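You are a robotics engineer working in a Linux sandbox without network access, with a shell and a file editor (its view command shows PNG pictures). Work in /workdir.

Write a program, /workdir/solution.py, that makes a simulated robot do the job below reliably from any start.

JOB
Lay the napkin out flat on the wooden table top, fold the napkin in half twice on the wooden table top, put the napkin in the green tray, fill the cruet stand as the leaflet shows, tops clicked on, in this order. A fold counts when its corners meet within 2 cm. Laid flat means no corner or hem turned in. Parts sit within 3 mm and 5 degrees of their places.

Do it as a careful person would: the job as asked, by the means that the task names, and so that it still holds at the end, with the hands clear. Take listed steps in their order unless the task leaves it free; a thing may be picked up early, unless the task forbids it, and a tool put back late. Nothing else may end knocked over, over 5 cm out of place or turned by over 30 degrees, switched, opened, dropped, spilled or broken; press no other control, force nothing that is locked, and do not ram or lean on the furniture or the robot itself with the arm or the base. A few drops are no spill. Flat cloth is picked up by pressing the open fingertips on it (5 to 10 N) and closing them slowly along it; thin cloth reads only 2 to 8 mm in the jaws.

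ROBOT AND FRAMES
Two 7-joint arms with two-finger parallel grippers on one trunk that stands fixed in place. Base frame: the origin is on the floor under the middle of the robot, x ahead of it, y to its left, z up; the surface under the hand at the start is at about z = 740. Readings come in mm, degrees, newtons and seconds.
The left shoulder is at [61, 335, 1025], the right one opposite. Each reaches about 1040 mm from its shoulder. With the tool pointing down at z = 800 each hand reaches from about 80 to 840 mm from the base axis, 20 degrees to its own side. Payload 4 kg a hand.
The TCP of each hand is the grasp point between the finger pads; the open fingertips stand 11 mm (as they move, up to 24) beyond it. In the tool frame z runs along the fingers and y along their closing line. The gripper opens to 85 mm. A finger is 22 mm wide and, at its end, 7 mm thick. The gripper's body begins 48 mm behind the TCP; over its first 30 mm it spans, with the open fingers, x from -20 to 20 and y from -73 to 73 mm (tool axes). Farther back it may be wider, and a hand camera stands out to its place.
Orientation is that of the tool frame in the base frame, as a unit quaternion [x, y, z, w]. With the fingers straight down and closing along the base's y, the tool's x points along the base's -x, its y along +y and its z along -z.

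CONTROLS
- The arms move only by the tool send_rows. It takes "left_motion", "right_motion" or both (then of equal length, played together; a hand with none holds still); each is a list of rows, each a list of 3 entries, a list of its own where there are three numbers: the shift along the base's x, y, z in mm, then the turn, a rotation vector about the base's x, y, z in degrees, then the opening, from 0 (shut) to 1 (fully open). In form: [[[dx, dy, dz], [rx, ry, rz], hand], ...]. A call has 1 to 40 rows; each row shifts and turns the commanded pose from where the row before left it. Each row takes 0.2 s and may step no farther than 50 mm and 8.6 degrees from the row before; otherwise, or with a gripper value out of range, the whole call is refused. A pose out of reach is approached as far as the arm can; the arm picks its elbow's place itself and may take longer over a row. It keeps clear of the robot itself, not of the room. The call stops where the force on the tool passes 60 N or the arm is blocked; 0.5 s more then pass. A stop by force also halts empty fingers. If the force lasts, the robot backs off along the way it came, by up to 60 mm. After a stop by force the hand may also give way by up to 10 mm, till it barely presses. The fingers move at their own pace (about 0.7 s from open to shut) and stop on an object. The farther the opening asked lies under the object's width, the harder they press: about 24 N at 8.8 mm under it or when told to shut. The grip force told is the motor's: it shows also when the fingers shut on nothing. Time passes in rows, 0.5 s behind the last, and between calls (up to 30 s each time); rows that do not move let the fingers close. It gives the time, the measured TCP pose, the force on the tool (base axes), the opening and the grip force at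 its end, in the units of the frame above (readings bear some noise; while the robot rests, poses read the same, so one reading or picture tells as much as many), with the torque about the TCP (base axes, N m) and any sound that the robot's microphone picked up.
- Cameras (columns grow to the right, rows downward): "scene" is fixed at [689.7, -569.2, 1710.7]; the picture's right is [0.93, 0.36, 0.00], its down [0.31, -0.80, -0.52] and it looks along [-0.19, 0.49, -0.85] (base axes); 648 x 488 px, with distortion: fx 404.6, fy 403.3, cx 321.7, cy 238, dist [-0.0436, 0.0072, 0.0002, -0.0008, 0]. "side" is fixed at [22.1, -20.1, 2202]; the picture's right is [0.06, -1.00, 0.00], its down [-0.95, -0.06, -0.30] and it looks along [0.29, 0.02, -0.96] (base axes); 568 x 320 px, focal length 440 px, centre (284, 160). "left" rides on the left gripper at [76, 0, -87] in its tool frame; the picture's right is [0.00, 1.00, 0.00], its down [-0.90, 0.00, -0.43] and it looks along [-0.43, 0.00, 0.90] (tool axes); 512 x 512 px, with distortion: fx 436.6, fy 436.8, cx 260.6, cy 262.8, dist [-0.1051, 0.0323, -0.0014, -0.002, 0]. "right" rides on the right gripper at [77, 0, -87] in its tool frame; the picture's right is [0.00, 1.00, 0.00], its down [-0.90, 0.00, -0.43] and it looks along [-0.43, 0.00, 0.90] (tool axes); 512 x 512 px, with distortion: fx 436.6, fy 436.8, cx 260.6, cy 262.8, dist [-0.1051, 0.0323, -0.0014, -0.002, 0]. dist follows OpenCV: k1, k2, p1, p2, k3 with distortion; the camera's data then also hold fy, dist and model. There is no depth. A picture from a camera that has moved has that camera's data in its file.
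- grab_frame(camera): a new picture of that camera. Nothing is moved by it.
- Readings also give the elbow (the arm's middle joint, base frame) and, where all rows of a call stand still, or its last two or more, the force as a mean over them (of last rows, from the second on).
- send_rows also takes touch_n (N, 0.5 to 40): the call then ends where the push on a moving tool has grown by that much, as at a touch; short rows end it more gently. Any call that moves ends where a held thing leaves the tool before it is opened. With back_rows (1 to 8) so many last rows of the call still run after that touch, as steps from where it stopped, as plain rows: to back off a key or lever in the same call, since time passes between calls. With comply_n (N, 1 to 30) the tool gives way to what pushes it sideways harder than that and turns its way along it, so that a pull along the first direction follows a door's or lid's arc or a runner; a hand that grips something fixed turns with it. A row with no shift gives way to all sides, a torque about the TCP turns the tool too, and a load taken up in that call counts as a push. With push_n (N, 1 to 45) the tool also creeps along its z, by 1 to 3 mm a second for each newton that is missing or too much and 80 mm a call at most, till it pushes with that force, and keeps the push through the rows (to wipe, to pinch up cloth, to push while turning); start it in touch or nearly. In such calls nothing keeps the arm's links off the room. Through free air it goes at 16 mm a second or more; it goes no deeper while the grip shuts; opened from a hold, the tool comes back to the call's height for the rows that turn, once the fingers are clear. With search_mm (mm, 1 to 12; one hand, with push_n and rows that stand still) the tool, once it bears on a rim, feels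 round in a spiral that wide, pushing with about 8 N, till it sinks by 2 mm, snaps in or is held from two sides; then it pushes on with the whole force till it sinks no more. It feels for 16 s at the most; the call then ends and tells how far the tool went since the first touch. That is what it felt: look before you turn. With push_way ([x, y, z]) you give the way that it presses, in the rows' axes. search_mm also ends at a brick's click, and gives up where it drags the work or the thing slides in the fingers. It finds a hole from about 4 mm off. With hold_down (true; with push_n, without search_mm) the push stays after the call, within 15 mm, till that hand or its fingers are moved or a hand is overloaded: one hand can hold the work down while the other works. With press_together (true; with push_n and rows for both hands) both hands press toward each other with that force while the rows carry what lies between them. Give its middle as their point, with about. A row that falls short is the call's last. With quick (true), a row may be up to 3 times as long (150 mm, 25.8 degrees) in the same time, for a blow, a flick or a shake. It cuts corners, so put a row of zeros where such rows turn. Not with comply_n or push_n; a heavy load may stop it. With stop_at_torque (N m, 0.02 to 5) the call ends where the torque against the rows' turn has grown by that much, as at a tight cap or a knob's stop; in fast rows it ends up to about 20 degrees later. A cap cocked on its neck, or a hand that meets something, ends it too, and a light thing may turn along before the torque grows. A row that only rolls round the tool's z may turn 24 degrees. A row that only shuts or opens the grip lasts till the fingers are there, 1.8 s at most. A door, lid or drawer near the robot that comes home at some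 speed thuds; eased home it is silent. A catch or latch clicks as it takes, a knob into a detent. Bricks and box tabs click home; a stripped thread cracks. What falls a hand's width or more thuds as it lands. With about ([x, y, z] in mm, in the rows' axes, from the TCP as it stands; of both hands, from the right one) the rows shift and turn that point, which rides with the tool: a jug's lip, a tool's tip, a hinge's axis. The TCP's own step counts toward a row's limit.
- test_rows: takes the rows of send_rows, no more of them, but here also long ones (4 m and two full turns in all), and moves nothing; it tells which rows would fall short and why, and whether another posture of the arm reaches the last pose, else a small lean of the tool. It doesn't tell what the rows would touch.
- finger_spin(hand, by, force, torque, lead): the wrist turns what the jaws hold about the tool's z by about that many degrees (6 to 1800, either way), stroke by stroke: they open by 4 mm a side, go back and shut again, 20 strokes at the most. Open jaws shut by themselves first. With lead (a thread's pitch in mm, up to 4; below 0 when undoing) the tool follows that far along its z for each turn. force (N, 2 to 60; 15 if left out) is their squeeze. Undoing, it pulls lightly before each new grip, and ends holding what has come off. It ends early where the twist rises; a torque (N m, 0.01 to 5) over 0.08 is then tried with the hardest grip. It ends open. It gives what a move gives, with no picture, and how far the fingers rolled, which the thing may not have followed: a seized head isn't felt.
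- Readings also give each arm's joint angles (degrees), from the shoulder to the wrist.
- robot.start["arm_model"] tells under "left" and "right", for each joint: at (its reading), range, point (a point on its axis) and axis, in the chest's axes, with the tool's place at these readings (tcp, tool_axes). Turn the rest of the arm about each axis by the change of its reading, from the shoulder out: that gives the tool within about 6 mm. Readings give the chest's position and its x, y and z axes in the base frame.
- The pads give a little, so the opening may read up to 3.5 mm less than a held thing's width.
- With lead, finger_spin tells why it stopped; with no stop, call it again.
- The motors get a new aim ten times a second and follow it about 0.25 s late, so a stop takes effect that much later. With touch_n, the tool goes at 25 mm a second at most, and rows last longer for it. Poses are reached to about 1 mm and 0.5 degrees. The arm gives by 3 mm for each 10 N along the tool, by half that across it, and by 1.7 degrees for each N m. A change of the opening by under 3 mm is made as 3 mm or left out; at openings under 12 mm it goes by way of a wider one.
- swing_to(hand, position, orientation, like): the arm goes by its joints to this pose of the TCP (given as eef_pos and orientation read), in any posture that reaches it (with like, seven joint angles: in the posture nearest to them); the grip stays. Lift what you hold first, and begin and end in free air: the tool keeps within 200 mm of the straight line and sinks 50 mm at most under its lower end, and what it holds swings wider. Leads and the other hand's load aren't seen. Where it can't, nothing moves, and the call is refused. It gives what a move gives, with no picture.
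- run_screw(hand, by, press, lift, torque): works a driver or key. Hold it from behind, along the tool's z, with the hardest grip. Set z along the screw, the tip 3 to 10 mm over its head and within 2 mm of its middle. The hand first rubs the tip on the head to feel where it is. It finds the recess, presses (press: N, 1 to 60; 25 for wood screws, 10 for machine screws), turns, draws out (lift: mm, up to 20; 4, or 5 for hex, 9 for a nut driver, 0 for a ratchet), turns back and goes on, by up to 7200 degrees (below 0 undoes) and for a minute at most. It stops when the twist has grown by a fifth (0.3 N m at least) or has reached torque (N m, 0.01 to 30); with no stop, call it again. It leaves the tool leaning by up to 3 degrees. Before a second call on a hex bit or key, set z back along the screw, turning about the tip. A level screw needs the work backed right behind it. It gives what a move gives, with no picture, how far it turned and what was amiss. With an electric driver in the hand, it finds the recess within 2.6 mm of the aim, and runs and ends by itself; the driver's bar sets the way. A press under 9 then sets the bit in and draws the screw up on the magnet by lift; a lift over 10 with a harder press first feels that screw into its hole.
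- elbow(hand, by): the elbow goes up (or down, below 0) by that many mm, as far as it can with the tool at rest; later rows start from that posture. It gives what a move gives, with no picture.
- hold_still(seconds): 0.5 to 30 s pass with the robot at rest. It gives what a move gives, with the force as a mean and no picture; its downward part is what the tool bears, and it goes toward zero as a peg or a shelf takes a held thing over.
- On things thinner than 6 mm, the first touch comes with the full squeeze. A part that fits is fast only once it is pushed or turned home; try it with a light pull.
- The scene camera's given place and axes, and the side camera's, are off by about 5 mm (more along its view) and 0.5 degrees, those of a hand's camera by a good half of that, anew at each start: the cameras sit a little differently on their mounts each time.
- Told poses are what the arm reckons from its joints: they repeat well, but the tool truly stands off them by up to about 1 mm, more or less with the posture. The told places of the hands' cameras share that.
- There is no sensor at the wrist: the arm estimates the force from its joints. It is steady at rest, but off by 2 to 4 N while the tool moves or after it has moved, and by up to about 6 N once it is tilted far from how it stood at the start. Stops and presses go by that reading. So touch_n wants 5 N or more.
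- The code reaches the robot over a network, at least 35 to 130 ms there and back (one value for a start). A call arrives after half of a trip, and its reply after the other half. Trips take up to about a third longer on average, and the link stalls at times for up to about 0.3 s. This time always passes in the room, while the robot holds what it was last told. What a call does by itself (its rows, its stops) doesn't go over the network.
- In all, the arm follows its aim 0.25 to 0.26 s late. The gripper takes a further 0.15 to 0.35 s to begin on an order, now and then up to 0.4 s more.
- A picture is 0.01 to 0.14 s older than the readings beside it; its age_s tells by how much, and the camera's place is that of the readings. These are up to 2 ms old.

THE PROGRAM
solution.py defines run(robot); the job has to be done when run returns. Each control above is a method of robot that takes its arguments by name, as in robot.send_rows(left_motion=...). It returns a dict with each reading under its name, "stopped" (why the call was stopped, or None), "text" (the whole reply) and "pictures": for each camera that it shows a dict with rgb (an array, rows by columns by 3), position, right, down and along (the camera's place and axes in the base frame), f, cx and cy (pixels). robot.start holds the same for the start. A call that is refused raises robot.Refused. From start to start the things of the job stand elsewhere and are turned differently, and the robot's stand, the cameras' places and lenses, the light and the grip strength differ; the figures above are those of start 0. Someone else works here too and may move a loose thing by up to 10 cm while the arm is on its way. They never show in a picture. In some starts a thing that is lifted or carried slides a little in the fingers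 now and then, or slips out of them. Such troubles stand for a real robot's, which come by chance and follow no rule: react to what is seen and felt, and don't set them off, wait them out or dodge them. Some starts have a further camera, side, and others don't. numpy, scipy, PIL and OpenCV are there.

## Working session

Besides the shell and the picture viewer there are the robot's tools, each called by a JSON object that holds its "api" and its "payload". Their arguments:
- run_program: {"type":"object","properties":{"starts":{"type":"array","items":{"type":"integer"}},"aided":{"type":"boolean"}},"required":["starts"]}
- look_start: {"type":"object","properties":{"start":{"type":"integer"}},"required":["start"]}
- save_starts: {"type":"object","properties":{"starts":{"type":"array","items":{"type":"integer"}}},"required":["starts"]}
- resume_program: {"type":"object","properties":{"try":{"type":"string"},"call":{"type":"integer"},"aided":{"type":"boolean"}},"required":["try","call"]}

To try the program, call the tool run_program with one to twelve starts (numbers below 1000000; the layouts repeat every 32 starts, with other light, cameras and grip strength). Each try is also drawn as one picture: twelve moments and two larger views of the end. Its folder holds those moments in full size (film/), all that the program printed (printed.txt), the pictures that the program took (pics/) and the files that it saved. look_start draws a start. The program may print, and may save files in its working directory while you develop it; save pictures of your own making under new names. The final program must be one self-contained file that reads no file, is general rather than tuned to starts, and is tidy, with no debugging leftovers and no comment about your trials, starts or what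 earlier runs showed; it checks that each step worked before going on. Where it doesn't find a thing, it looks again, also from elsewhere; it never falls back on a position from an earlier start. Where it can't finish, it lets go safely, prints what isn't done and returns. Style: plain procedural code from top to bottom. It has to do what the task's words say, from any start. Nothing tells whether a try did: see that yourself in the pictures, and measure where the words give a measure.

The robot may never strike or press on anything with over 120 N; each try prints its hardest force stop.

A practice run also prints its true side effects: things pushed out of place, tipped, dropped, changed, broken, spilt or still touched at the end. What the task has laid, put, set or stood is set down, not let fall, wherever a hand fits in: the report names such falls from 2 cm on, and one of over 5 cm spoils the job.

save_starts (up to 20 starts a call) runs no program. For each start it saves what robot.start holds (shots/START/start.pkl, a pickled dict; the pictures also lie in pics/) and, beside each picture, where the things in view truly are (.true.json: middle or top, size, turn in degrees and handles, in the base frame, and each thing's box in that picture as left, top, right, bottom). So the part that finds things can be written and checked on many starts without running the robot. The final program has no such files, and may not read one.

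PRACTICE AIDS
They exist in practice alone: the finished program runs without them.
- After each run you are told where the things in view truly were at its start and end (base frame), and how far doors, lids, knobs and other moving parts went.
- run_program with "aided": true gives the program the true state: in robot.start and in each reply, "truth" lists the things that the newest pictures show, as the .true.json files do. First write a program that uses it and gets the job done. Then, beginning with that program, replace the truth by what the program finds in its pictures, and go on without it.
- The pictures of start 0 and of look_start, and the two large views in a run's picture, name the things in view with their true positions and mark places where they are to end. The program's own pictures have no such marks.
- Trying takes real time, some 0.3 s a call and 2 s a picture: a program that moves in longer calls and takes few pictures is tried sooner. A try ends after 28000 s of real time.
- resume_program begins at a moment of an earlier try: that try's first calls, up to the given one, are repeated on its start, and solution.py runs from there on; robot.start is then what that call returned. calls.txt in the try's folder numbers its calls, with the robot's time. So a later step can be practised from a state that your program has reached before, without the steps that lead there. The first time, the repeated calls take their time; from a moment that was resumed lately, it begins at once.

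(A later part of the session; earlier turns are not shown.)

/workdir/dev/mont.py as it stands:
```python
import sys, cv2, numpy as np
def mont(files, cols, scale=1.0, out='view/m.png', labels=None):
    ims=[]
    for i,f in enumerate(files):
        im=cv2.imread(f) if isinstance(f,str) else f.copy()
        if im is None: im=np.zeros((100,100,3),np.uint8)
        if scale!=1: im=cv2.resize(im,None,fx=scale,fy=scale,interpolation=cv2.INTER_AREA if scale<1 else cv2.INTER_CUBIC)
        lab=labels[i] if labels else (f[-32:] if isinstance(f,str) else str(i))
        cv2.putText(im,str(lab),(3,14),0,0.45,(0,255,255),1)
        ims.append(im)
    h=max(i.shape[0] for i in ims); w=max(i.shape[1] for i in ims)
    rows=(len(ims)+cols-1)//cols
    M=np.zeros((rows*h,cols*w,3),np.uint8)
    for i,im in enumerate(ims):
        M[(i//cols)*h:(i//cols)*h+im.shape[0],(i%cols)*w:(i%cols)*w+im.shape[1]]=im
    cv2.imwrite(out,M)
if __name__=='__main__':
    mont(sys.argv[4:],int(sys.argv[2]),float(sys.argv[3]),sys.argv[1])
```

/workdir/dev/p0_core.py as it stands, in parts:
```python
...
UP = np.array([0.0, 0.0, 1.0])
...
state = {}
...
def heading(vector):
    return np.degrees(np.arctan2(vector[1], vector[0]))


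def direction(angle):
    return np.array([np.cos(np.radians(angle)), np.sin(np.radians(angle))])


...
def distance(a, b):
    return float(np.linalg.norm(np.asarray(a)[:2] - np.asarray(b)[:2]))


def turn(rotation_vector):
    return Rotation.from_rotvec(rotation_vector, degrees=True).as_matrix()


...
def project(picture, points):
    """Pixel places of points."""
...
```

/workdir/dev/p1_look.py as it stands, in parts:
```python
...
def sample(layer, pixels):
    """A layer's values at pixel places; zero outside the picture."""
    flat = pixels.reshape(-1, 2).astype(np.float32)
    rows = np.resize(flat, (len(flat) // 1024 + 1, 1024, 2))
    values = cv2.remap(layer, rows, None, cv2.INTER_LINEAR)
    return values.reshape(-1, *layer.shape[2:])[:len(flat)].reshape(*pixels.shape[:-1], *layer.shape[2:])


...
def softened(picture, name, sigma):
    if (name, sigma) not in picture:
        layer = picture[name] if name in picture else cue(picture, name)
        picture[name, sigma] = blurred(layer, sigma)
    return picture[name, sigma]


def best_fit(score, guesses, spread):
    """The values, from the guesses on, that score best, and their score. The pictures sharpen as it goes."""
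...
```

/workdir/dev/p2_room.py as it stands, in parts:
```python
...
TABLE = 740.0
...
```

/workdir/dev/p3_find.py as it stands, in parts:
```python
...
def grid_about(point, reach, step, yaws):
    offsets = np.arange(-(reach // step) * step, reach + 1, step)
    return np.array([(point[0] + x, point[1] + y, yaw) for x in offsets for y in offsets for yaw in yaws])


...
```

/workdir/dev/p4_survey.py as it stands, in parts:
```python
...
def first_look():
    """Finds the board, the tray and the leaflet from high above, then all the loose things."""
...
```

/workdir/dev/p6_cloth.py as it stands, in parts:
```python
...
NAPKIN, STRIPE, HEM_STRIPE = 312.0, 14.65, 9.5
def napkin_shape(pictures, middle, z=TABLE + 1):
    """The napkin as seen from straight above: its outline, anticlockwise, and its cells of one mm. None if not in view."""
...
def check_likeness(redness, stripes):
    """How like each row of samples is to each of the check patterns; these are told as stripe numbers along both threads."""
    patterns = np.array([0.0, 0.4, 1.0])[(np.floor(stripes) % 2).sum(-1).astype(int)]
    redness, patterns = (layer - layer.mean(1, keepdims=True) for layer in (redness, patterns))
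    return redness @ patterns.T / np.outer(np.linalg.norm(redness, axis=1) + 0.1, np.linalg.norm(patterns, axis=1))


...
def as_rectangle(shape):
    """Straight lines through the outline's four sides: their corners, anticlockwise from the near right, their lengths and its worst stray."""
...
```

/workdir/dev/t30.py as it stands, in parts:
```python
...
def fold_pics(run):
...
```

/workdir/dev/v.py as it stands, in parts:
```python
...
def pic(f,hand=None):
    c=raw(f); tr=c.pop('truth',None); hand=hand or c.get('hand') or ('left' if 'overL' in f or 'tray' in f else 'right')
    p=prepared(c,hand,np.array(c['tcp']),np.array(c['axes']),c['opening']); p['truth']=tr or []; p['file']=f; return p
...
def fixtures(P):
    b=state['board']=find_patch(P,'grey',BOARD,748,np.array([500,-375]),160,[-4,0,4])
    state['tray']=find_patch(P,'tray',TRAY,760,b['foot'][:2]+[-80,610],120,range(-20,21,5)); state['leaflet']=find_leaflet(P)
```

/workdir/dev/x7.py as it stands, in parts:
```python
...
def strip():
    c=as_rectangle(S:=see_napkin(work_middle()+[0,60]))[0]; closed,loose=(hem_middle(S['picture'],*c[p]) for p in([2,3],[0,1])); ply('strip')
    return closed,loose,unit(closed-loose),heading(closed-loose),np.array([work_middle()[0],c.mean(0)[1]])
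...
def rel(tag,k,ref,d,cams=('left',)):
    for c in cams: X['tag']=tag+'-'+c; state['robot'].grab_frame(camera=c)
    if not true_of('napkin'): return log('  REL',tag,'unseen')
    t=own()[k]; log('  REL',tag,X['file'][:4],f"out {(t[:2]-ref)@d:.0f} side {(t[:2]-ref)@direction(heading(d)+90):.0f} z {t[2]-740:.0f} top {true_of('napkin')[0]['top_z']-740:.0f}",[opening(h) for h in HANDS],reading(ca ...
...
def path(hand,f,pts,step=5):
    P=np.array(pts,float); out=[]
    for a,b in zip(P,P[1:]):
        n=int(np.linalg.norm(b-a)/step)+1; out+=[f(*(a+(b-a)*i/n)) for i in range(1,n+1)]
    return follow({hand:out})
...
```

View /workdir/view/a.png

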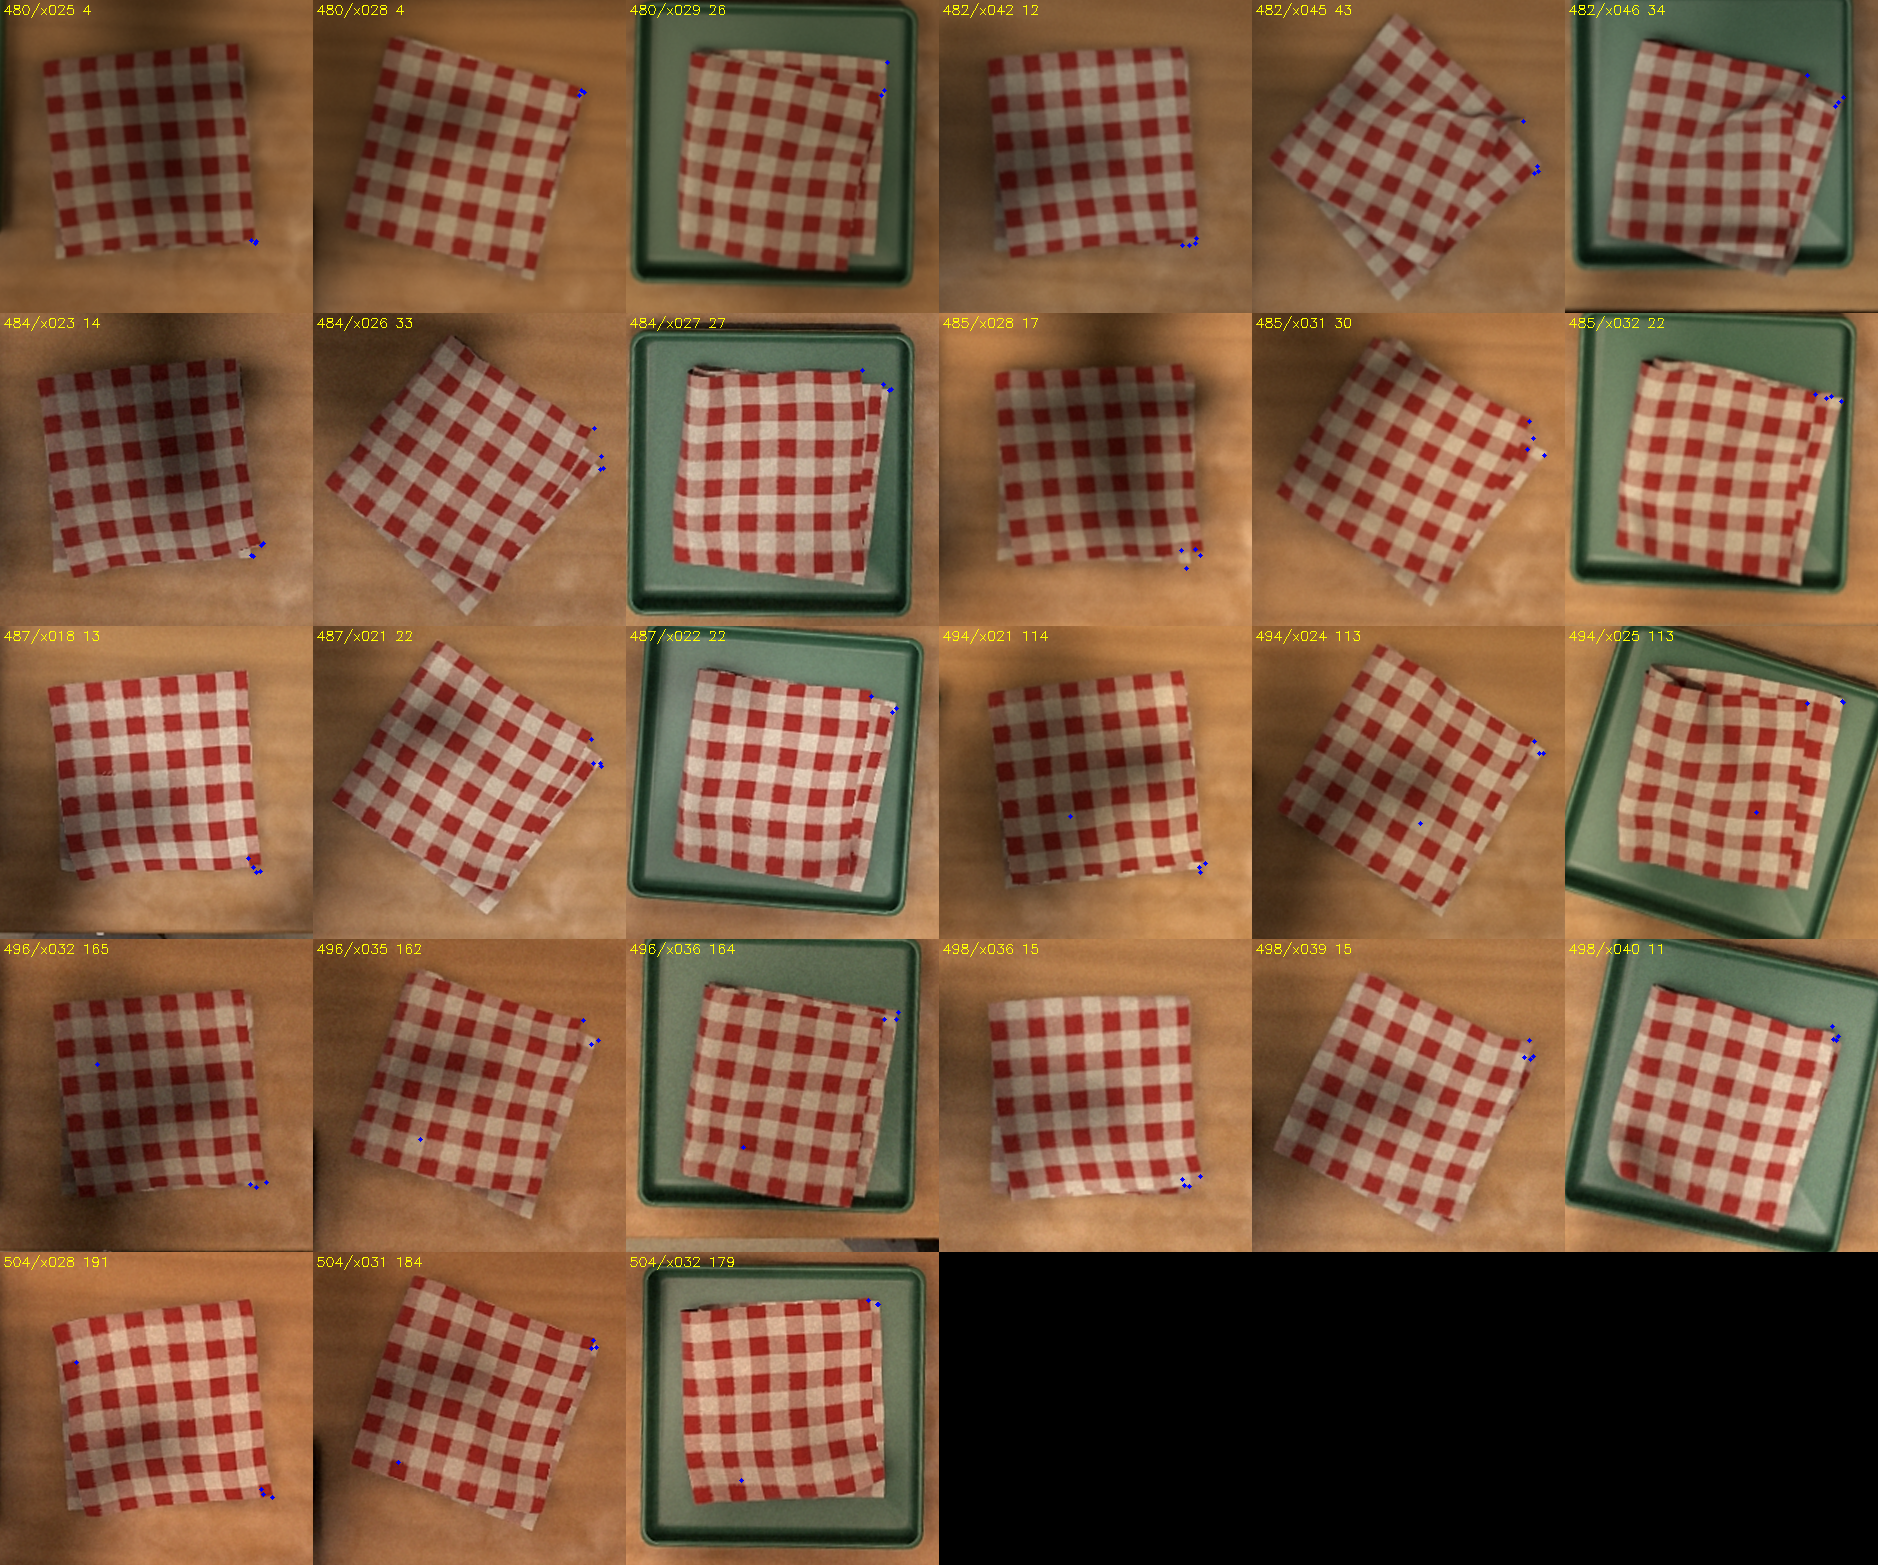

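```bash
cd /workdir; tail -12 runs/071_start507/log.txt | cut -c1-330; tail -12 runs/071_start507/joints.txt; echo; grep -n "fold_first" -A8 runs/071_start480/log.txt | cut -c1-200; cat dev/p2_room.py; grep -n "def view_from" -B3 -A50 dev/p4_survey.py; grep -n "def plan_view" -A14 dev/p3_find.py;  grep -n "def grid_about" -A8 dev/p3_find.py
```

```text
    c146 t223 l[ 516.4 -104.2  770.4] F[0. 2. 3.] o38.4 r[ 240.4 -124.5  770.1] F[ 0.  2. -1.] o37.6 {'touch_n': 12}   
    c147 t225 l[ 517.1 -104.9  763.3] F[0. 2. 7.] o38.8 r[ 240.9 -124.2  764.2] F[0. 1. 8.] o38.0 {'push_n': 8}   
    c148 t228 l[ 517.6 -105.3  764.7] F[-1.  3.  7.] o2.1 r[ 240.6 -123.9  765.6] F[-1.  1.  8.] o2.1 {'push_n': 7}   
  pinch 38 l yaw 4 lean 0 o2.1 r yaw 4 lean 0 o2.1
  laid [ 436. -259.] [436.   6.] span 283 l o2.1 err 1 r o2.1 err 1
    c154 t242 r[303.  -22.2 821.8] F[ 0.  2. -2.] o23.9   ['right hand out of reach, approached as far as the arm can: row 4 (row 4: the arm would meet the other arm; short by 23.0 mm and 0.'] [ 48.  39. -10. 113.  12.  29. -67.]
    test: right hand would fall short: row 1, 2, 3, 4, 5, 6, 7 (row 1: the arm would meet the other arm; short by 44.0 mm and 2.0 degrees; another posture of the arm reaches the la [ 58.  30.  10. 115.  -9.  36. -43.]
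    test: right hand would fall short: row 1, 2, 3, 4, 5, 6, 7 (row 1: the arm would meet the other arm; short by 44.0 mm and 2.0 degrees; no clear posture reaches the last pose fr [ 58.  30.  10. 115.  -9.  36. -43.]
    test: right hand would fall short: row 1, 2, 3, 4, 5, 6, 7 (row 1: the arm would meet the other arm; short by 44.0 mm and 2.0 degrees; no clear posture reaches the last pose fr [ 58.  30.  10. 115.  -9.  36. -43.]
    test: right hand would fall short: row 1, 2, 3, 4, 5, 6, 7 (row 1: the arm would meet the other arm; short by 44.0 mm and 2.0 degrees; no clear posture reaches the last pose fr [ 58.  30.  10. 115.  -9.  36. -43.]
    test: right hand would fall short: row 1, 2, 3, 4, 5, 6, 7 (row 1: the arm would meet the other arm; short by 45.0 mm and 3.0 degrees; no clear posture reaches the last pose fr [ 58.  30.  10. 115.  -9.  36. -43.]
UNFINISHED do_napkin the napkin could not be folded neatly and put in the tray
145 send_rows 220.8 l [ 517. -104.  813.] [ 59.  60.  38.  61. -34.  70. -28.] r [ 240. -125.  813.] [ 41.  22. -10. 136.  10.  22. -55.]
146 send_rows 223.1 l [ 516. -104.  770.] [ 59.  63.  36.  62. -36.  65. -28.] r [ 240. -124.  770.] [ 44.  30.  -5. 138.  12.  11. -57.]
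147 send_rows 225.1 l [ 517. -105.  763.] [ 59.  63.  36.  63. -36.  64. -27.] r [ 241. -124.  764.] [ 45.  32.  -4. 139.  13.  10. -57.]
148 send_rows 228.2 l [ 518. -105.  765.] [ 59.  63.  36.  63. -36.  64. -27.] r [ 241. -124.  766.] [ 45.  32.  -4. 138.  12.  10. -57.]
149 send_rows 229.2 l [ 517. -104.  773.] [ 59.  62.  36.  63. -35.  64. -28.] r [ 240. -124.  774.] [ 45.  30.  -5. 138.  12.  12. -57.]
150 send_rows 231.7 l [ 517. -133.  934.] [ 58.  56.  39.  43. -32.  88. -36.] r [ 246. -155.  936.] [ 16.  11. -20. 120.  -5.  61. -29.]
151 send_rows 233.9 l [ 572. -255.  931.] [ 57.  62.  36.  31. -35.  74. -39.] r [ 300. -260.  931.] [  3.  11. -12. 120.  -1.  61. -14.]
152 send_rows 238.3 l [578.   5. 770.] [ 49.  60.  36.  69. -35.  61. -10.] r [294.   4. 770.] [ 48.  39. -10. 113.  12.  30. -67.]
153 send_rows 240.0 l [578.   5. 769.] [ 49.  60.  36.  69. -35.  61. -10.] r [295.   5. 770.] [ 48.  39. -10. 113.  12.  29. -67.]
154 send_rows 242.4 l [578.   5. 770.] [ 49.  60.  36.  68. -35.  62. -10.] r [303. -22. 822.] [ 58.  30.  10. 115.  -9.  36. -43.]
161 send_rows 244.5 l [578.   5. 770.] [ 49.  60.  36.  68. -35.  62. -10.] r [303. -22. 822.] [ 59.  30.  10. 114.  -9.  36. -43.]
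162 send_rows 245.8 l [578.   5. 859.] [ 49.  54.  38.  64. -31.  72. -13.] r [303. -22. 822.] [ 59.  30.  10. 114.  -9.  36. -43.]

63:fold_first {} c157 t233
64-    c160 t242 l[621.7  28.1 770. ] F[-0. -0.  0.] o38.3 r[343.7  17.5 770.6] F[-0.  1.  1.] o38.3 {'touch_n': 12}   
65-    c161 t244 l[622.9  26.9 763.6] F[-2.  1.  8.] o38.3 r[344.2  18.4 763.9] F[-1. -1.  9.] o38.9 {'push_n': 8}   
66-    c162 t248 l[623.5  26.5 765. ] F[ 0. -0.  7.] o2.0 r[344.3  18.9 765.6] F[-0.  2.  6.] o2.0 {'push_n': 7}   
67-  pinch 38 l yaw 2 lean 0 o2.0 r yaw 2 lean 0 o2.0
68-  laid [ 470. -128.] [470. 137.] span 284 l o2.0 err 1 r o2.0 err 1
69-  PEEK strip x023 [[315, -5, 2], [317, -1, 1], [633, 2, 1], [627, -7, 4]] top 761.0 [2.0, 85.1]
70-fold_second  0 c172 t266
71-  PEEK taken x024 [[316, -5, 2], [319, -2, 1], [597, -15, 35], [596, -14, 30]] top 865.0 [2.0, 2.3]


# ---------------------------------------------------------------- keeping clear

TABLE = 740.0
TABLE_SIZE, TABLE_MIDDLE = np.array([800.0, 1280.0]), np.array([160.0, 140.0])
BOARD = np.array([340.0, 230.0, 8.0])
STAND = np.array([132.0, 132.0, 26.0])
TRAY = np.array([220.0, 220.0, 22.0])
LEAFLET_WIDTH, LEAFLET_HEIGHT, LEAFLET_DEPTH, LEAFLET_LEAN = 420.0, 265.0, 193.0, 34.0
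WELL_SPACING, WELL_RADIUS = 68.0, 23.25
OUT_OF_REACH = "out of reach"

# Each kind of part as cylinders (radius, from, to) along its axis, and where the fingertips take it.
SHAPES = {"cruet": [(22.5, 0, 72), (16.0, 72, 84), (9.3, 84, 108)], "shaker": [(22.5, 0, 72)],
          "pourer": [(13.0, 0, 16), (4.5, 16, 26), (2.4, 26, 40)], "top": [(22.5, 0, 16)]}
MIDDLE = {"cruet": 44.0, "shaker": 36.0, "pourer": 7.0, "top": 16.0}
KINDS = {"oil cruet": "cruet", "vinegar cruet": "cruet", "cheese shaker": "shaker", "chili shaker": "shaker",
         "first pourer": "pourer", "second pourer": "pourer", "first top": "top", "second top": "top"}


def radius_of(name):
    return SHAPES[KINDS[name]][0][0]


def height_of(name):
    return SHAPES[KINDS[name]][-1][2]


def middle_of(name):
    return state[name]["foot"] + state[name]["axis"] * MIDDLE[KINDS[name]]


def local(thing, points):
    """Points in the level frame of a thing with a foot and a yaw."""
    return (np.asarray(points, float) - thing["foot"]) @ turn([0.0, 0.0, thing["yaw"]])


def box_distance(offsets, half_sizes):
    excess = np.abs(offsets) - half_sizes
    return np.linalg.norm(np.maximum(excess, 0), axis=-1) + np.minimum(excess.max(-1), 0)


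def board_distance(xy):
    """How far points lie outside the serving board; below zero on it."""
    points = np.concatenate([xy, np.zeros_like(xy[..., :1])], -1)
    return box_distance(local(state["board"], points)[..., :2], BOARD[:2] / 2)


def floor_at(xy):
    return TABLE + BOARD[2] * (board_distance(np.asarray(xy, float)[..., :2]) < 0)


def room_at(points, ignore=()):
    """The distance from each point to the nearest thing on the table, or to the walls at its far and right edges."""
    leaflet = local(state["leaflet"], points)
    face = leaflet @ [-np.cos(np.radians(LEAFLET_LEAN)), 0.0, np.sin(np.radians(LEAFLET_LEAN))]
    block = box_distance(leaflet - [LEAFLET_DEPTH / 2, 0, 0], [LEAFLET_DEPTH / 2, LEAFLET_WIDTH / 2, LEAFLET_HEIGHT])
    from_middle = (points[..., :2] - state["board"]["foot"][:2] - TABLE_MIDDLE) * [1, -1]
    room = np.minimum(np.maximum(face, block), (TABLE_SIZE / 2 - from_middle).min(-1))
    for name, size in (("tray", TRAY), ("stand", STAND)):
        if name in state and name not in ignore:
            room = np.minimum(room, box_distance(local(state[name], points), size * [0.5, 0.5, 1.0]))
    for name, kind in KINDS.items():
        if name in state and name not in ignore:
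            offsets = points - state[name]["foot"]
            along = offsets @ state[name]["axis"]
            across = np.linalg.norm(offsets - along[..., None] * state[name]["axis"], axis=-1)
            for radius, low, high in SHAPES[kind]:
                inside = np.stack([across, along - (low + high) / 2], -1)
                room = np.minimum(room, box_distance(inside, [radius, (high - low) / 2]))
    return room


def hand_balls(width):
    """Balls (x, y, z, radius) in the tool frame that cover the hand at an opening."""
    tip, half = fingertip_reach(width), width / 2
    finger = [(6, 3.5, 5, 5), (6, 3.5, 17, 5), (6, 5, 29, 6), (7, 12, 45, 11), (7, 18, 62, 13)]
    balls = [(a * x, b * (half + y), tip - back, radius) for x, y, back, radius in finger for a in (1, -1) for b in (1, -1)]
    balls += [(0, y, -68, 21) for y in (-40, 0, 40)]
    balls += [(0, 0, z, 45) for z in (-115, -150, -190, -230, -270, -310)]
    return np.array(balls + [(80, 0, -100, 32), (45, 0, -195, 45)], float)


def hand_room(poses, width, ignore=(), load=None):
    """The least room that the hand, and balls that it carries, have at any of the poses."""
    balls = hand_balls(width) if load is None else np.vstack([hand_balls(width), load])
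    points = np.array([point + balls[:, :3] @ axes.T for point, axes in poses])
    over_table = np.where(balls[:, 3] > 25, points[..., 2] - TABLE - BOARD[2], np.inf)
    return float((np.minimum(room_at(points, ignore), over_table) - balls[:, 3]).min())


def floor_room(point, axes, width):
    """How far the hand stays above the table and the board."""
    balls = hand_balls(width)
    centres = point + balls[:, :3] @ axes.T
    floor = TABLE + BOARD[2] * (board_distance(centres[:, :2]) < balls[:, 3] + 1)
    return float((centres[:, 2] - balls[:, 3] - floor).min())


def way_to(hand, point, axes, ignore=(), load=None):
    """Stops that lead up, across and down to a pose, no higher than it takes to clear everything."""
    start, start_axes = position(hand), orientation(hand)
    farther, nearer = (start, point) if start[0] > point[0] else (point, start)
    ways = []
    for level in np.arange(min(start[2], point[2]), 1150.0, 15.0):
        first = eased(hand, at_height(start, max(level, start[2])), start_axes)
        last = eased(hand, at_height(point, max(level, point[2])), axes)
        corner = eased(hand, np.array([nearer[0], farther[1], max(first[0][2], last[0][2])]), axes if farther is point else start_axes)
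        for stops in ([last], [corner, last]):
            crossing = route([{hand: pose} for pose in stops], 25.0, {hand: first})[hand]
            room = hand_room([first] + crossing, state["grip"][hand], ignore, load)
            if not all(wrist_in_range(hand, *pose, slack=10) for pose in crossing):
                room = min(room, 10) - 5
            ways.append((room, ([first] if level > start[2] else []) + stops + ([(point, axes)] if level > point[2] else [])))
            if room > 14:
                return ways[-1][1]
    return max(ways, key=lambda way: way[0])[1]


def travel(hand, point, axes, speed=45.0, ignore=(), load=None):
    """Takes a hand to a pose over the things in its way. Returns why it is not there, or None."""
    raise_elbow(hand)
    paths = route([{hand: pose} for pose in way_to(hand, point, axes, ignore, load)], speed)
    if not in_reach(paths):
        return OUT_OF_REACH
    return follow(paths) or (None if stands_at(hand, point, axes) else OUT_OF_REACH)


def withdraw(hand, height, speed=20.0):
    """Lifts an empty hand."""
    goal = eased(hand, position(hand) + UP * height, orientation(hand))
    if move(hand, *goal, speed=speed):
        move(hand, *goal, speed=speed)


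def outside_work_area(xy):
    """How far points lie to the right of the strip between the board and the tray, where the napkin is folded."""
    return BOARD[1] / 2 - local(state["board"], np.c_[xy, np.zeros(len(xy))])[:, 1]


def free_spots(near, radius, ignore=(), clear_of_work=None):
    """Level places with room for a thing and for the hand that takes it again, the nearest to a point first."""
    board = state["board"]["foot"]
    grid = np.stack(np.meshgrid(board[0] + np.arange(-200, 300, 8.0), board[1] + np.arange(-460, 460, 8.0)), -1).reshape(-1, 2)
    table = box_distance(grid - board[:2] - TABLE_MIDDLE, TABLE_SIZE / 2) < -radius - 25
    reach = np.linalg.norm(grid - SHOULDER["right"][:2], axis=1)
    level = (board_distance(grid) > radius + 4) | (board_distance(grid) < -min(radius, 50) - 4)
    grid = grid[level & table & (reach > 280 + radius) & (reach < 630 - radius)]
    if clear_of_work is not None:
        grid = grid[outside_work_area(grid) > clear_of_work]
    points = np.c_[grid, floor_at(grid)]
    crowding = np.maximum(max(radius + 25, 68) - room_at(points + 10 * UP, ignore), 0)
    return points[np.argsort(np.linalg.norm(grid - near[:2], axis=1) + crowding ** 2 / 3)]
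21-        state["reply"] = state["robot"].swing_to(hand=hand, **pose, like=[0, 20, 0, 80, 0, 80, 0])
22-
23-
24:def view_from(hand, xy, away=490.0, yaw=None):
25-    """A picture of a place on the table from as nearly straight above as the arm allows."""
26-    state["grip"][hand] = FULL_OPENING
27-    outward = direction(bearing(hand, xy))
28-    for tilt in sorted(range(-45, 46, 5), key=abs):
29-        lean = -outward * tilt
30-        pose = looking_down(at_height(xy, TABLE) - away * tool_axes(0.0, lean)[:, 2], heading(outward) if yaw is None else yaw, lean)
31-        if comfortable(hand, *pose) and hand_room([pose], FULL_OPENING) > 20 and not travel(hand, *pose):
32-            break
33-    return look(hand)
34-
35-
36-def view_aslant(hand, picture):
37-    """A second picture of what a picture shows, from some way to one side."""
38-    aim = on_level(picture, [picture["cx"], picture["cy"]], TABLE)[0]
39-    for side in (90, 45, 270, 135, 315, 0, 180, 225):
40-        along = turn(at_height(direction(side + 90), 0) * 20) @ picture["along"]
41-        pose = looking_down(aim - along * 520, 0.0, unit(along[:2]) * np.degrees(np.arccos(-along[2])))
42-        if comfortable(hand, *pose) and hand_room([pose], FULL_OPENING) > 20 and not travel(hand, *pose):
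43-            break
44-    return look(hand)
45-
46-
47-def look_closely(point, yaw, ignore=(), load=None):
48-    """A slanting picture of a point from the nearest that has room, with the camera on the side `yaw` if it can be."""
49-    poses = []
50-    for swing in sorted(range(-180, 180, 30), key=abs):
51-        for away in (170, 230):
52-            axes = tool_axes(yaw + swing)
53-            for _ in range(3):
54-                axes = eased("right", point - axes @ [-40, 0, away], axes)[1]
55-            pose = point - axes @ [-40, 0, away], axes
56-            if comfortable("right", *pose):
57-                too_steep = unit(pose[0] + axes @ CAMERA_IN_TOOL - point)[2] > direction(14)[0]
58-                poses.append((min(hand_room([pose], state["grip"]["right"], ignore, load), 20) - 8 * too_steep, pose))
59-    for _, pose in sorted(poses, key=lambda entry: -entry[0])[:6]:
60-        stopped = travel("right", *pose, ignore=ignore, load=load)
61-        if stopped != OUT_OF_REACH:
62-            if stopped and load is not None:
63-                raise Lost
64-            return look("right")
65-    raise Unfinished("a thing lies out of the right hand's reach")
66-
67-
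68-def without_placed(picture):
69-    """The picture, with the parts that are in their places blanked out."""
70-    clear = picture["clear"].copy()
71-    for name in state["placed"]:
72-        rims = [circles([seat_of(name)], radius_of(name), seat_of(name)[2] + up)[0] for up in (0, height_of(name))]
73-        cv2.fillConvexPoly(clear, cv2.convexHull(project(picture, np.vstack(rims)).astype(np.int32)), 0)
74-    return dict(picture, clear=clear)
183:def plan_view(pictures, name, middle, reach, z, cell):
184-    """A cue as seen from straight above, and the places of its cells."""
185-    offsets = np.arange(-reach, reach + 1, cell)
186-    places = np.stack(np.meshgrid(middle[0] + offsets, middle[1] + offsets, [z], indexing="ij"), -1)[:, :, 0]
187-    pixels = [project(picture, places) for picture in pictures]
188-    clear = [sample(picture["clear"], pixel) for picture, pixel in zip(pictures, pixels)]
189-    total = sum(sample(softened(picture, name, 1.0), pixel) * seen for picture, pixel, seen in zip(pictures, pixels, clear))
190-    return total / (sum(clear) + 1e-3), places
191-
192-
193-def find_patch(pictures, colour, size, z, near, reach, yaws):
194-    """A level rectangle of one colour on the wood, within reach of a point."""
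195-    layer, places = plan_view(pictures, colour, near, reach + 250, z, 5)
196-    inner, outer = (ndimage.uniform_filter(layer, (size[:2] + margin) // 5) for margin in (0, 60))
197-    fit = (2.2 * inner - 1.5 * outer) * (np.abs(places[..., :2] - near).max(-1) <= reach)
173:def grid_about(point, reach, step, yaws):
174-    offsets = np.arange(-(reach // step) * step, reach + 1, step)
175-    return np.array([(point[0] + x, point[1] + y, yaw) for x in offsets for y in offsets for yaw in yaws])
176-
177-
178-def inward(points, tangents):
179-    across = np.cross(UP, tangents)
180-    return -across * np.sign((across * points).sum(1, keepdims=True))
181-
```

```bash
cd /workdir; for d in runs/071_*; do grep -A6 "^put_in_tray" $d/log.txt | grep -E "  pinch" | sed "s/^/${d: -3} /"; done
cat > dev/t31.py <<'E'
from t30 import *
import re
def checks_match(picture, values, sigma, z):
    steps = np.arange(2.0, 45.0, 3.0)
    patch = np.stack(np.meshgrid(steps, steps, indexing="ij"), -1).reshape(-1, 2)
    stripes = (patch - HEM_STRIPE) / STRIPE + 1 + np.array([(0, 0), (0, 1), (1, 0), (1, 1)])[:, None]
    frames = turn(np.outer(values[:, 2], -UP))[:, :2]
    redness = sample(softened(picture, "redness", sigma / 2), project(picture, np.c_[values[:, :2], 0 * values[:, 0] + z][:, None] + patch @ frames))
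    return check_likeness(redness, stripes)
def load(f):
    d=os.path.dirname(f); state.clear(); state['cameras']={}
    P=[pic(g) for g in sorted(glob.glob(d+'/x*first_look.png'))]; fixtures(P); return pic(f[:-4]+'png')
if __name__=='__main__':
  for run in sys.argv[1:]:
    cur=None
    for f,C,T in fold_pics(run):
        if os.path.dirname(f)!=cur: cur=os.path.dirname(f); load(f); col=None
        p=pic(f[:-4]+'png'); tray=distance(T['centre'],state['tray']['foot'])<80; z=TABLE+(9 if tray else 1)
        S=napkin_shape([p],np.array(T['centre'][:2]),z); c,sides,stray=as_rectangle(S); k=int(np.argmin(np.linalg.norm(c-np.median(C[:,:2],axis=0),axis=1))); c=np.roll(c,-k,axis=0)
        yaw=heading(c[2]-c[0])-45; F=np.array([direction(yaw),direction(yaw+90)]); rel=(C[:,:2]-c[0])@F.T
        if col is None:
            best=[]
            for q in C:
                for j in range(4):
                    v,s=best_fit(lambda v,s:checks_match(p,v,s,z+5)[:,j]-(np.linalg.norm(v[:,:2]-q[:2],axis=1)>4),grid_about(q,3,3,yaw+np.arange(-10,11,5)),[1.5,1.5,3]); best.append((s+0.02*(q[2]-C[:,2].max()),j))
            col=max(best)[1]
        mid=c[0]+np.array([9,9])@F
        v,s=best_fit(lambda v,s:checks_match(p,v,s,z+5)[:,col]-(np.abs((v[:,:2]-mid)@F.T).max(1)>15),grid_about(mid,18,3,yaw+np.arange(-15,16,5)),[1.5,1.5,3])
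        B=(v[:2]-c[0])@F.T; L=(S['outline']-c[0])@F.T
        nearL=L[np.linalg.norm(L,axis=1)<45]; strip=L[L[:,0]<45]; strip2=L[L[:,1]<45]
        width=np.ptp(strip[:,1]); length=np.ptp(strip2[:,0])
        print(f.split('start')[1][:8],f"gap {max(distance(a,b) for a in C for b in C):.0f} B",B.round(),f"s{s:.2f} err {np.linalg.norm(rel-B,axis=1).min():.1f} min",nearL.min(0).round(),f"w{width:.0f} l{length:.0f}",'true spread',np.ptp(rel,axis=0).round(),rel.round().astype(int).tolist(),f'st{stray:.0f}',sides.round())
E
cd dev; python3 t31.py 071
```

```text
480   pinch 60 l yaw 30 lean 3 o2.3
482   pinch 60 l yaw -0 lean 3 o2.4
484   pinch 60 l yaw 5 lean 3 o4.8
485   pinch 60 l yaw 11 lean 3 o2.4
487   pinch 60 l yaw 10 lean 3 o3.6
494   pinch 60 l yaw 13 lean 3 o3.5
496   pinch 60 l yaw 26 lean 3 o2.9
498   pinch 60 l yaw 19 lean 3 o2.7
504   pinch 60 l yaw 25 lean 3 o4.0
480/x025 gap 4 B [ 3. -1.] s0.94 err 1.3 min [-1. -1.] w160 l160 true spread [3. 4.] [[0, 0], [3, 3], [2, -1], [0, 0]] st3 [159. 160. 156. 158.]
480/x028 gap 4 B [ 3. -1.] s0.92 err 1.4 min [-1. -1.] w159 l160 true spread [3. 4.] [[-1, 1], [2, 4], [1, 0], [-1, 1]] st3 [157. 159. 157. 157.]
480/x029 gap 26 B [ 8. 24.] s0.85 err 5.4 min [ 0. -1.] w172 l163 true spread [ 4. 26.] [[1, 3], [1, 3], [5, 29], [2, 25]] st13 [173. 163. 167. 158.]
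482/x042 gap 12 B [ 1. -1.] s0.89 err 1.1 min [-5. -2.] w165 l160 true spread [ 5. 11.] [[-2, 6], [-2, 11], [2, 0], [-2, 1]] st4 [154. 155. 160. 164.]
482/x045 gap 43 B [ 7. 24.] s0.78 err 9.3 min [-0.  1.] w169 l168 true spread [37. 23.] [[-1, 15], [0, 19], [36, -5], [3, 13]] st10 [166. 154. 155. 168.]
482/x046 gap 34 B [6. 4.] s0.54 err 8.8 min [ 2. -0.] w155 l169 true spread [32. 20.] [[4, 16], [1, 11], [33, -1], [6, 19]] st9 [154. 172. 165. 154.]
484/x023 gap 14 B [ 9. -2.] s0.92 err 1.8 min [-0. -1.] w166 l159 true spread [10. 11.] [[-1, 4], [0, 5], [9, -6], [7, -3]] st5 [158. 158. 157. 164.]
484/x026 gap 33 B [24. -1.] s0.90 err 2.4 min [1. 0.] w176 l161 true spread [25. 23.] [[-1, 17], [-1, 19], [24, -4], [5, 11]] st14 [176. 163. 153. 155.]
484/x027 gap 27 B [24.  1.] s0.94 err 2.5 min [0. 1.] w173 l158 true spread [24. 14.] [[-2, 15], [-2, 16], [22, 2], [4, 12]] st11 [175. 157. 156. 162.]
485/x028 gap 17 B [ 9. -3.] s0.92 err 2.4 min [-1. -3.] w167 l162 true spread [15. 15.] [[-2, 10], [12, 14], [8, -1], [13, 3]] st6 [159. 158. 155. 163.]
485/x031 gap 30 B [24. -2.] s0.91 err 2.7 min [ 0. -2.] w170 l168 true spread [25. 19.] [[1, 15], [16, 19], [26, -1], [17, 8]] st11 [167. 168. 155. 157.]
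485/x032 gap 22 B [22.  2.] s0.94 err 2.0 min [ 0. -2.] w160 l168 true spread [22.  2.] [[1, 5], [10, 2], [23, 3], [14, 4]] st7 [156. 161. 167. 157.]
487/x018 gap 13 B [ 1. -2.] s0.94 err 2.4 min [-1. -2.] w161 l160 true spread [11.  8.] [[2, 4], [10, 7], [-1, -1], [-2, 2]] st5 [159. 157. 154. 158.]
487/x021 gap 22 B [20. -1.] s0.94 err 3.2 min [ 1. -1.] w170 l165 true spread [18. 15.] [[-1, 14], [6, 17], [18, 2], [1, 13]] st10 [168. 166. 154. 157.]
487/x022 gap 22 B [24.  0.] s0.94 err 2.4 min [-0. -2.] w166 l164 true spread [21. 10.] [[2, 9], [2, 9], [23, 2], [4, 12]] st5 [163. 162. 165. 163.]
494/x021 gap 114 B [ 6. -2.] s0.92 err 0.6 min [-1. -1.] w161 l161 true spread [ 55. 104.] [[0, 2], [4, 3], [7, -2], [55, 101]] st6 [160. 159. 159. 159.]
494/x024 gap 113 B [13. -3.] s0.92 err 0.8 min [-1. -1.] w159 l159 true spread [ 53. 105.] [[1, 2], [3, 3], [12, -3], [53, 102]] st2 [158. 158. 158. 159.]
494/x025 gap 113 B [24. 14.] s0.73 err 6.9 min [-1.  0.] w167 l163 true spread [ 53. 100.] [[2, 4], [3, 4], [30, 11], [55, 104]] st6 [167. 160. 162. 164.]
496/x032 gap 165 B [ 4. -3.] s0.93 err 2.1 min [-1. -2.] w163 l160 true spread [108. 128.] [[-2, 6], [2, 11], [2, -2], [106, 125]] st4 [159. 158. 155. 160.]
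496/x035 gap 162 B [15. 23.] s0.91 err 13.8 min [ 0. -2.] w164 l162 true spread [107. 133.] [[0, 9], [4, 14], [17, -2], [108, 131]] st7 [158. 162. 155. 156.]
496/x036 gap 164 B [12.  7.] s0.94 err 3.0 min [-0. -0.] w166 l163 true spread [107. 125.] [[3, 9], [2, 4], [12, 10], [109, 128]] st11 [167. 163. 162. 157.]
498/x036 gap 15 B [ 6. -3.] s0.91 err 3.2 min [-1. -4.] w168 l157 true spread [ 8. 14.] [[8, 10], [9, -4], [3, 9], [1, 5]] st5 [156. 155. 157. 164.]
498/x039 gap 15 B [ 7. -4.] s0.90 err 3.2 min [-1. -5.] w168 l158 true spread [ 8. 14.] [[5, 8], [8, -7], [0, 6], [0, 4]] st5 [164. 156. 156. 158.]
498/x040 gap 11 B [8. 1.] s0.92 err 3.7 min [-1. -1.] w166 l162 true spread [ 7. 10.] [[6, 7], [10, -3], [4, 7], [3, 4]] st10 [166. 161. 157. 155.]
504/x028 gap 191 B [-0. -3.] s0.93 err 0.4 min [-2. -2.] w162 l159 true spread [124. 145.] [[3, 4], [7, 5], [0, -3], [124, 142]] st5 [157. 158. 155. 159.]
504/x031 gap 184 B [ 6. -3.] s0.92 err 1.5 min [-1. -2.] w160 l161 true spread [118. 145.] [[3, 0], [6, 2], [8, -4], [121, 141]] st3 [158. 161. 156. 156.]
504/x032 gap 179 B [12.  1.] s0.94 err 1.7 min [ 0. -1.] w162 l174 true spread [114. 141.] [[5, 3], [6, 3], [12, 0], [119, 141]] st6 [160. 179. 166. 159.]
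```

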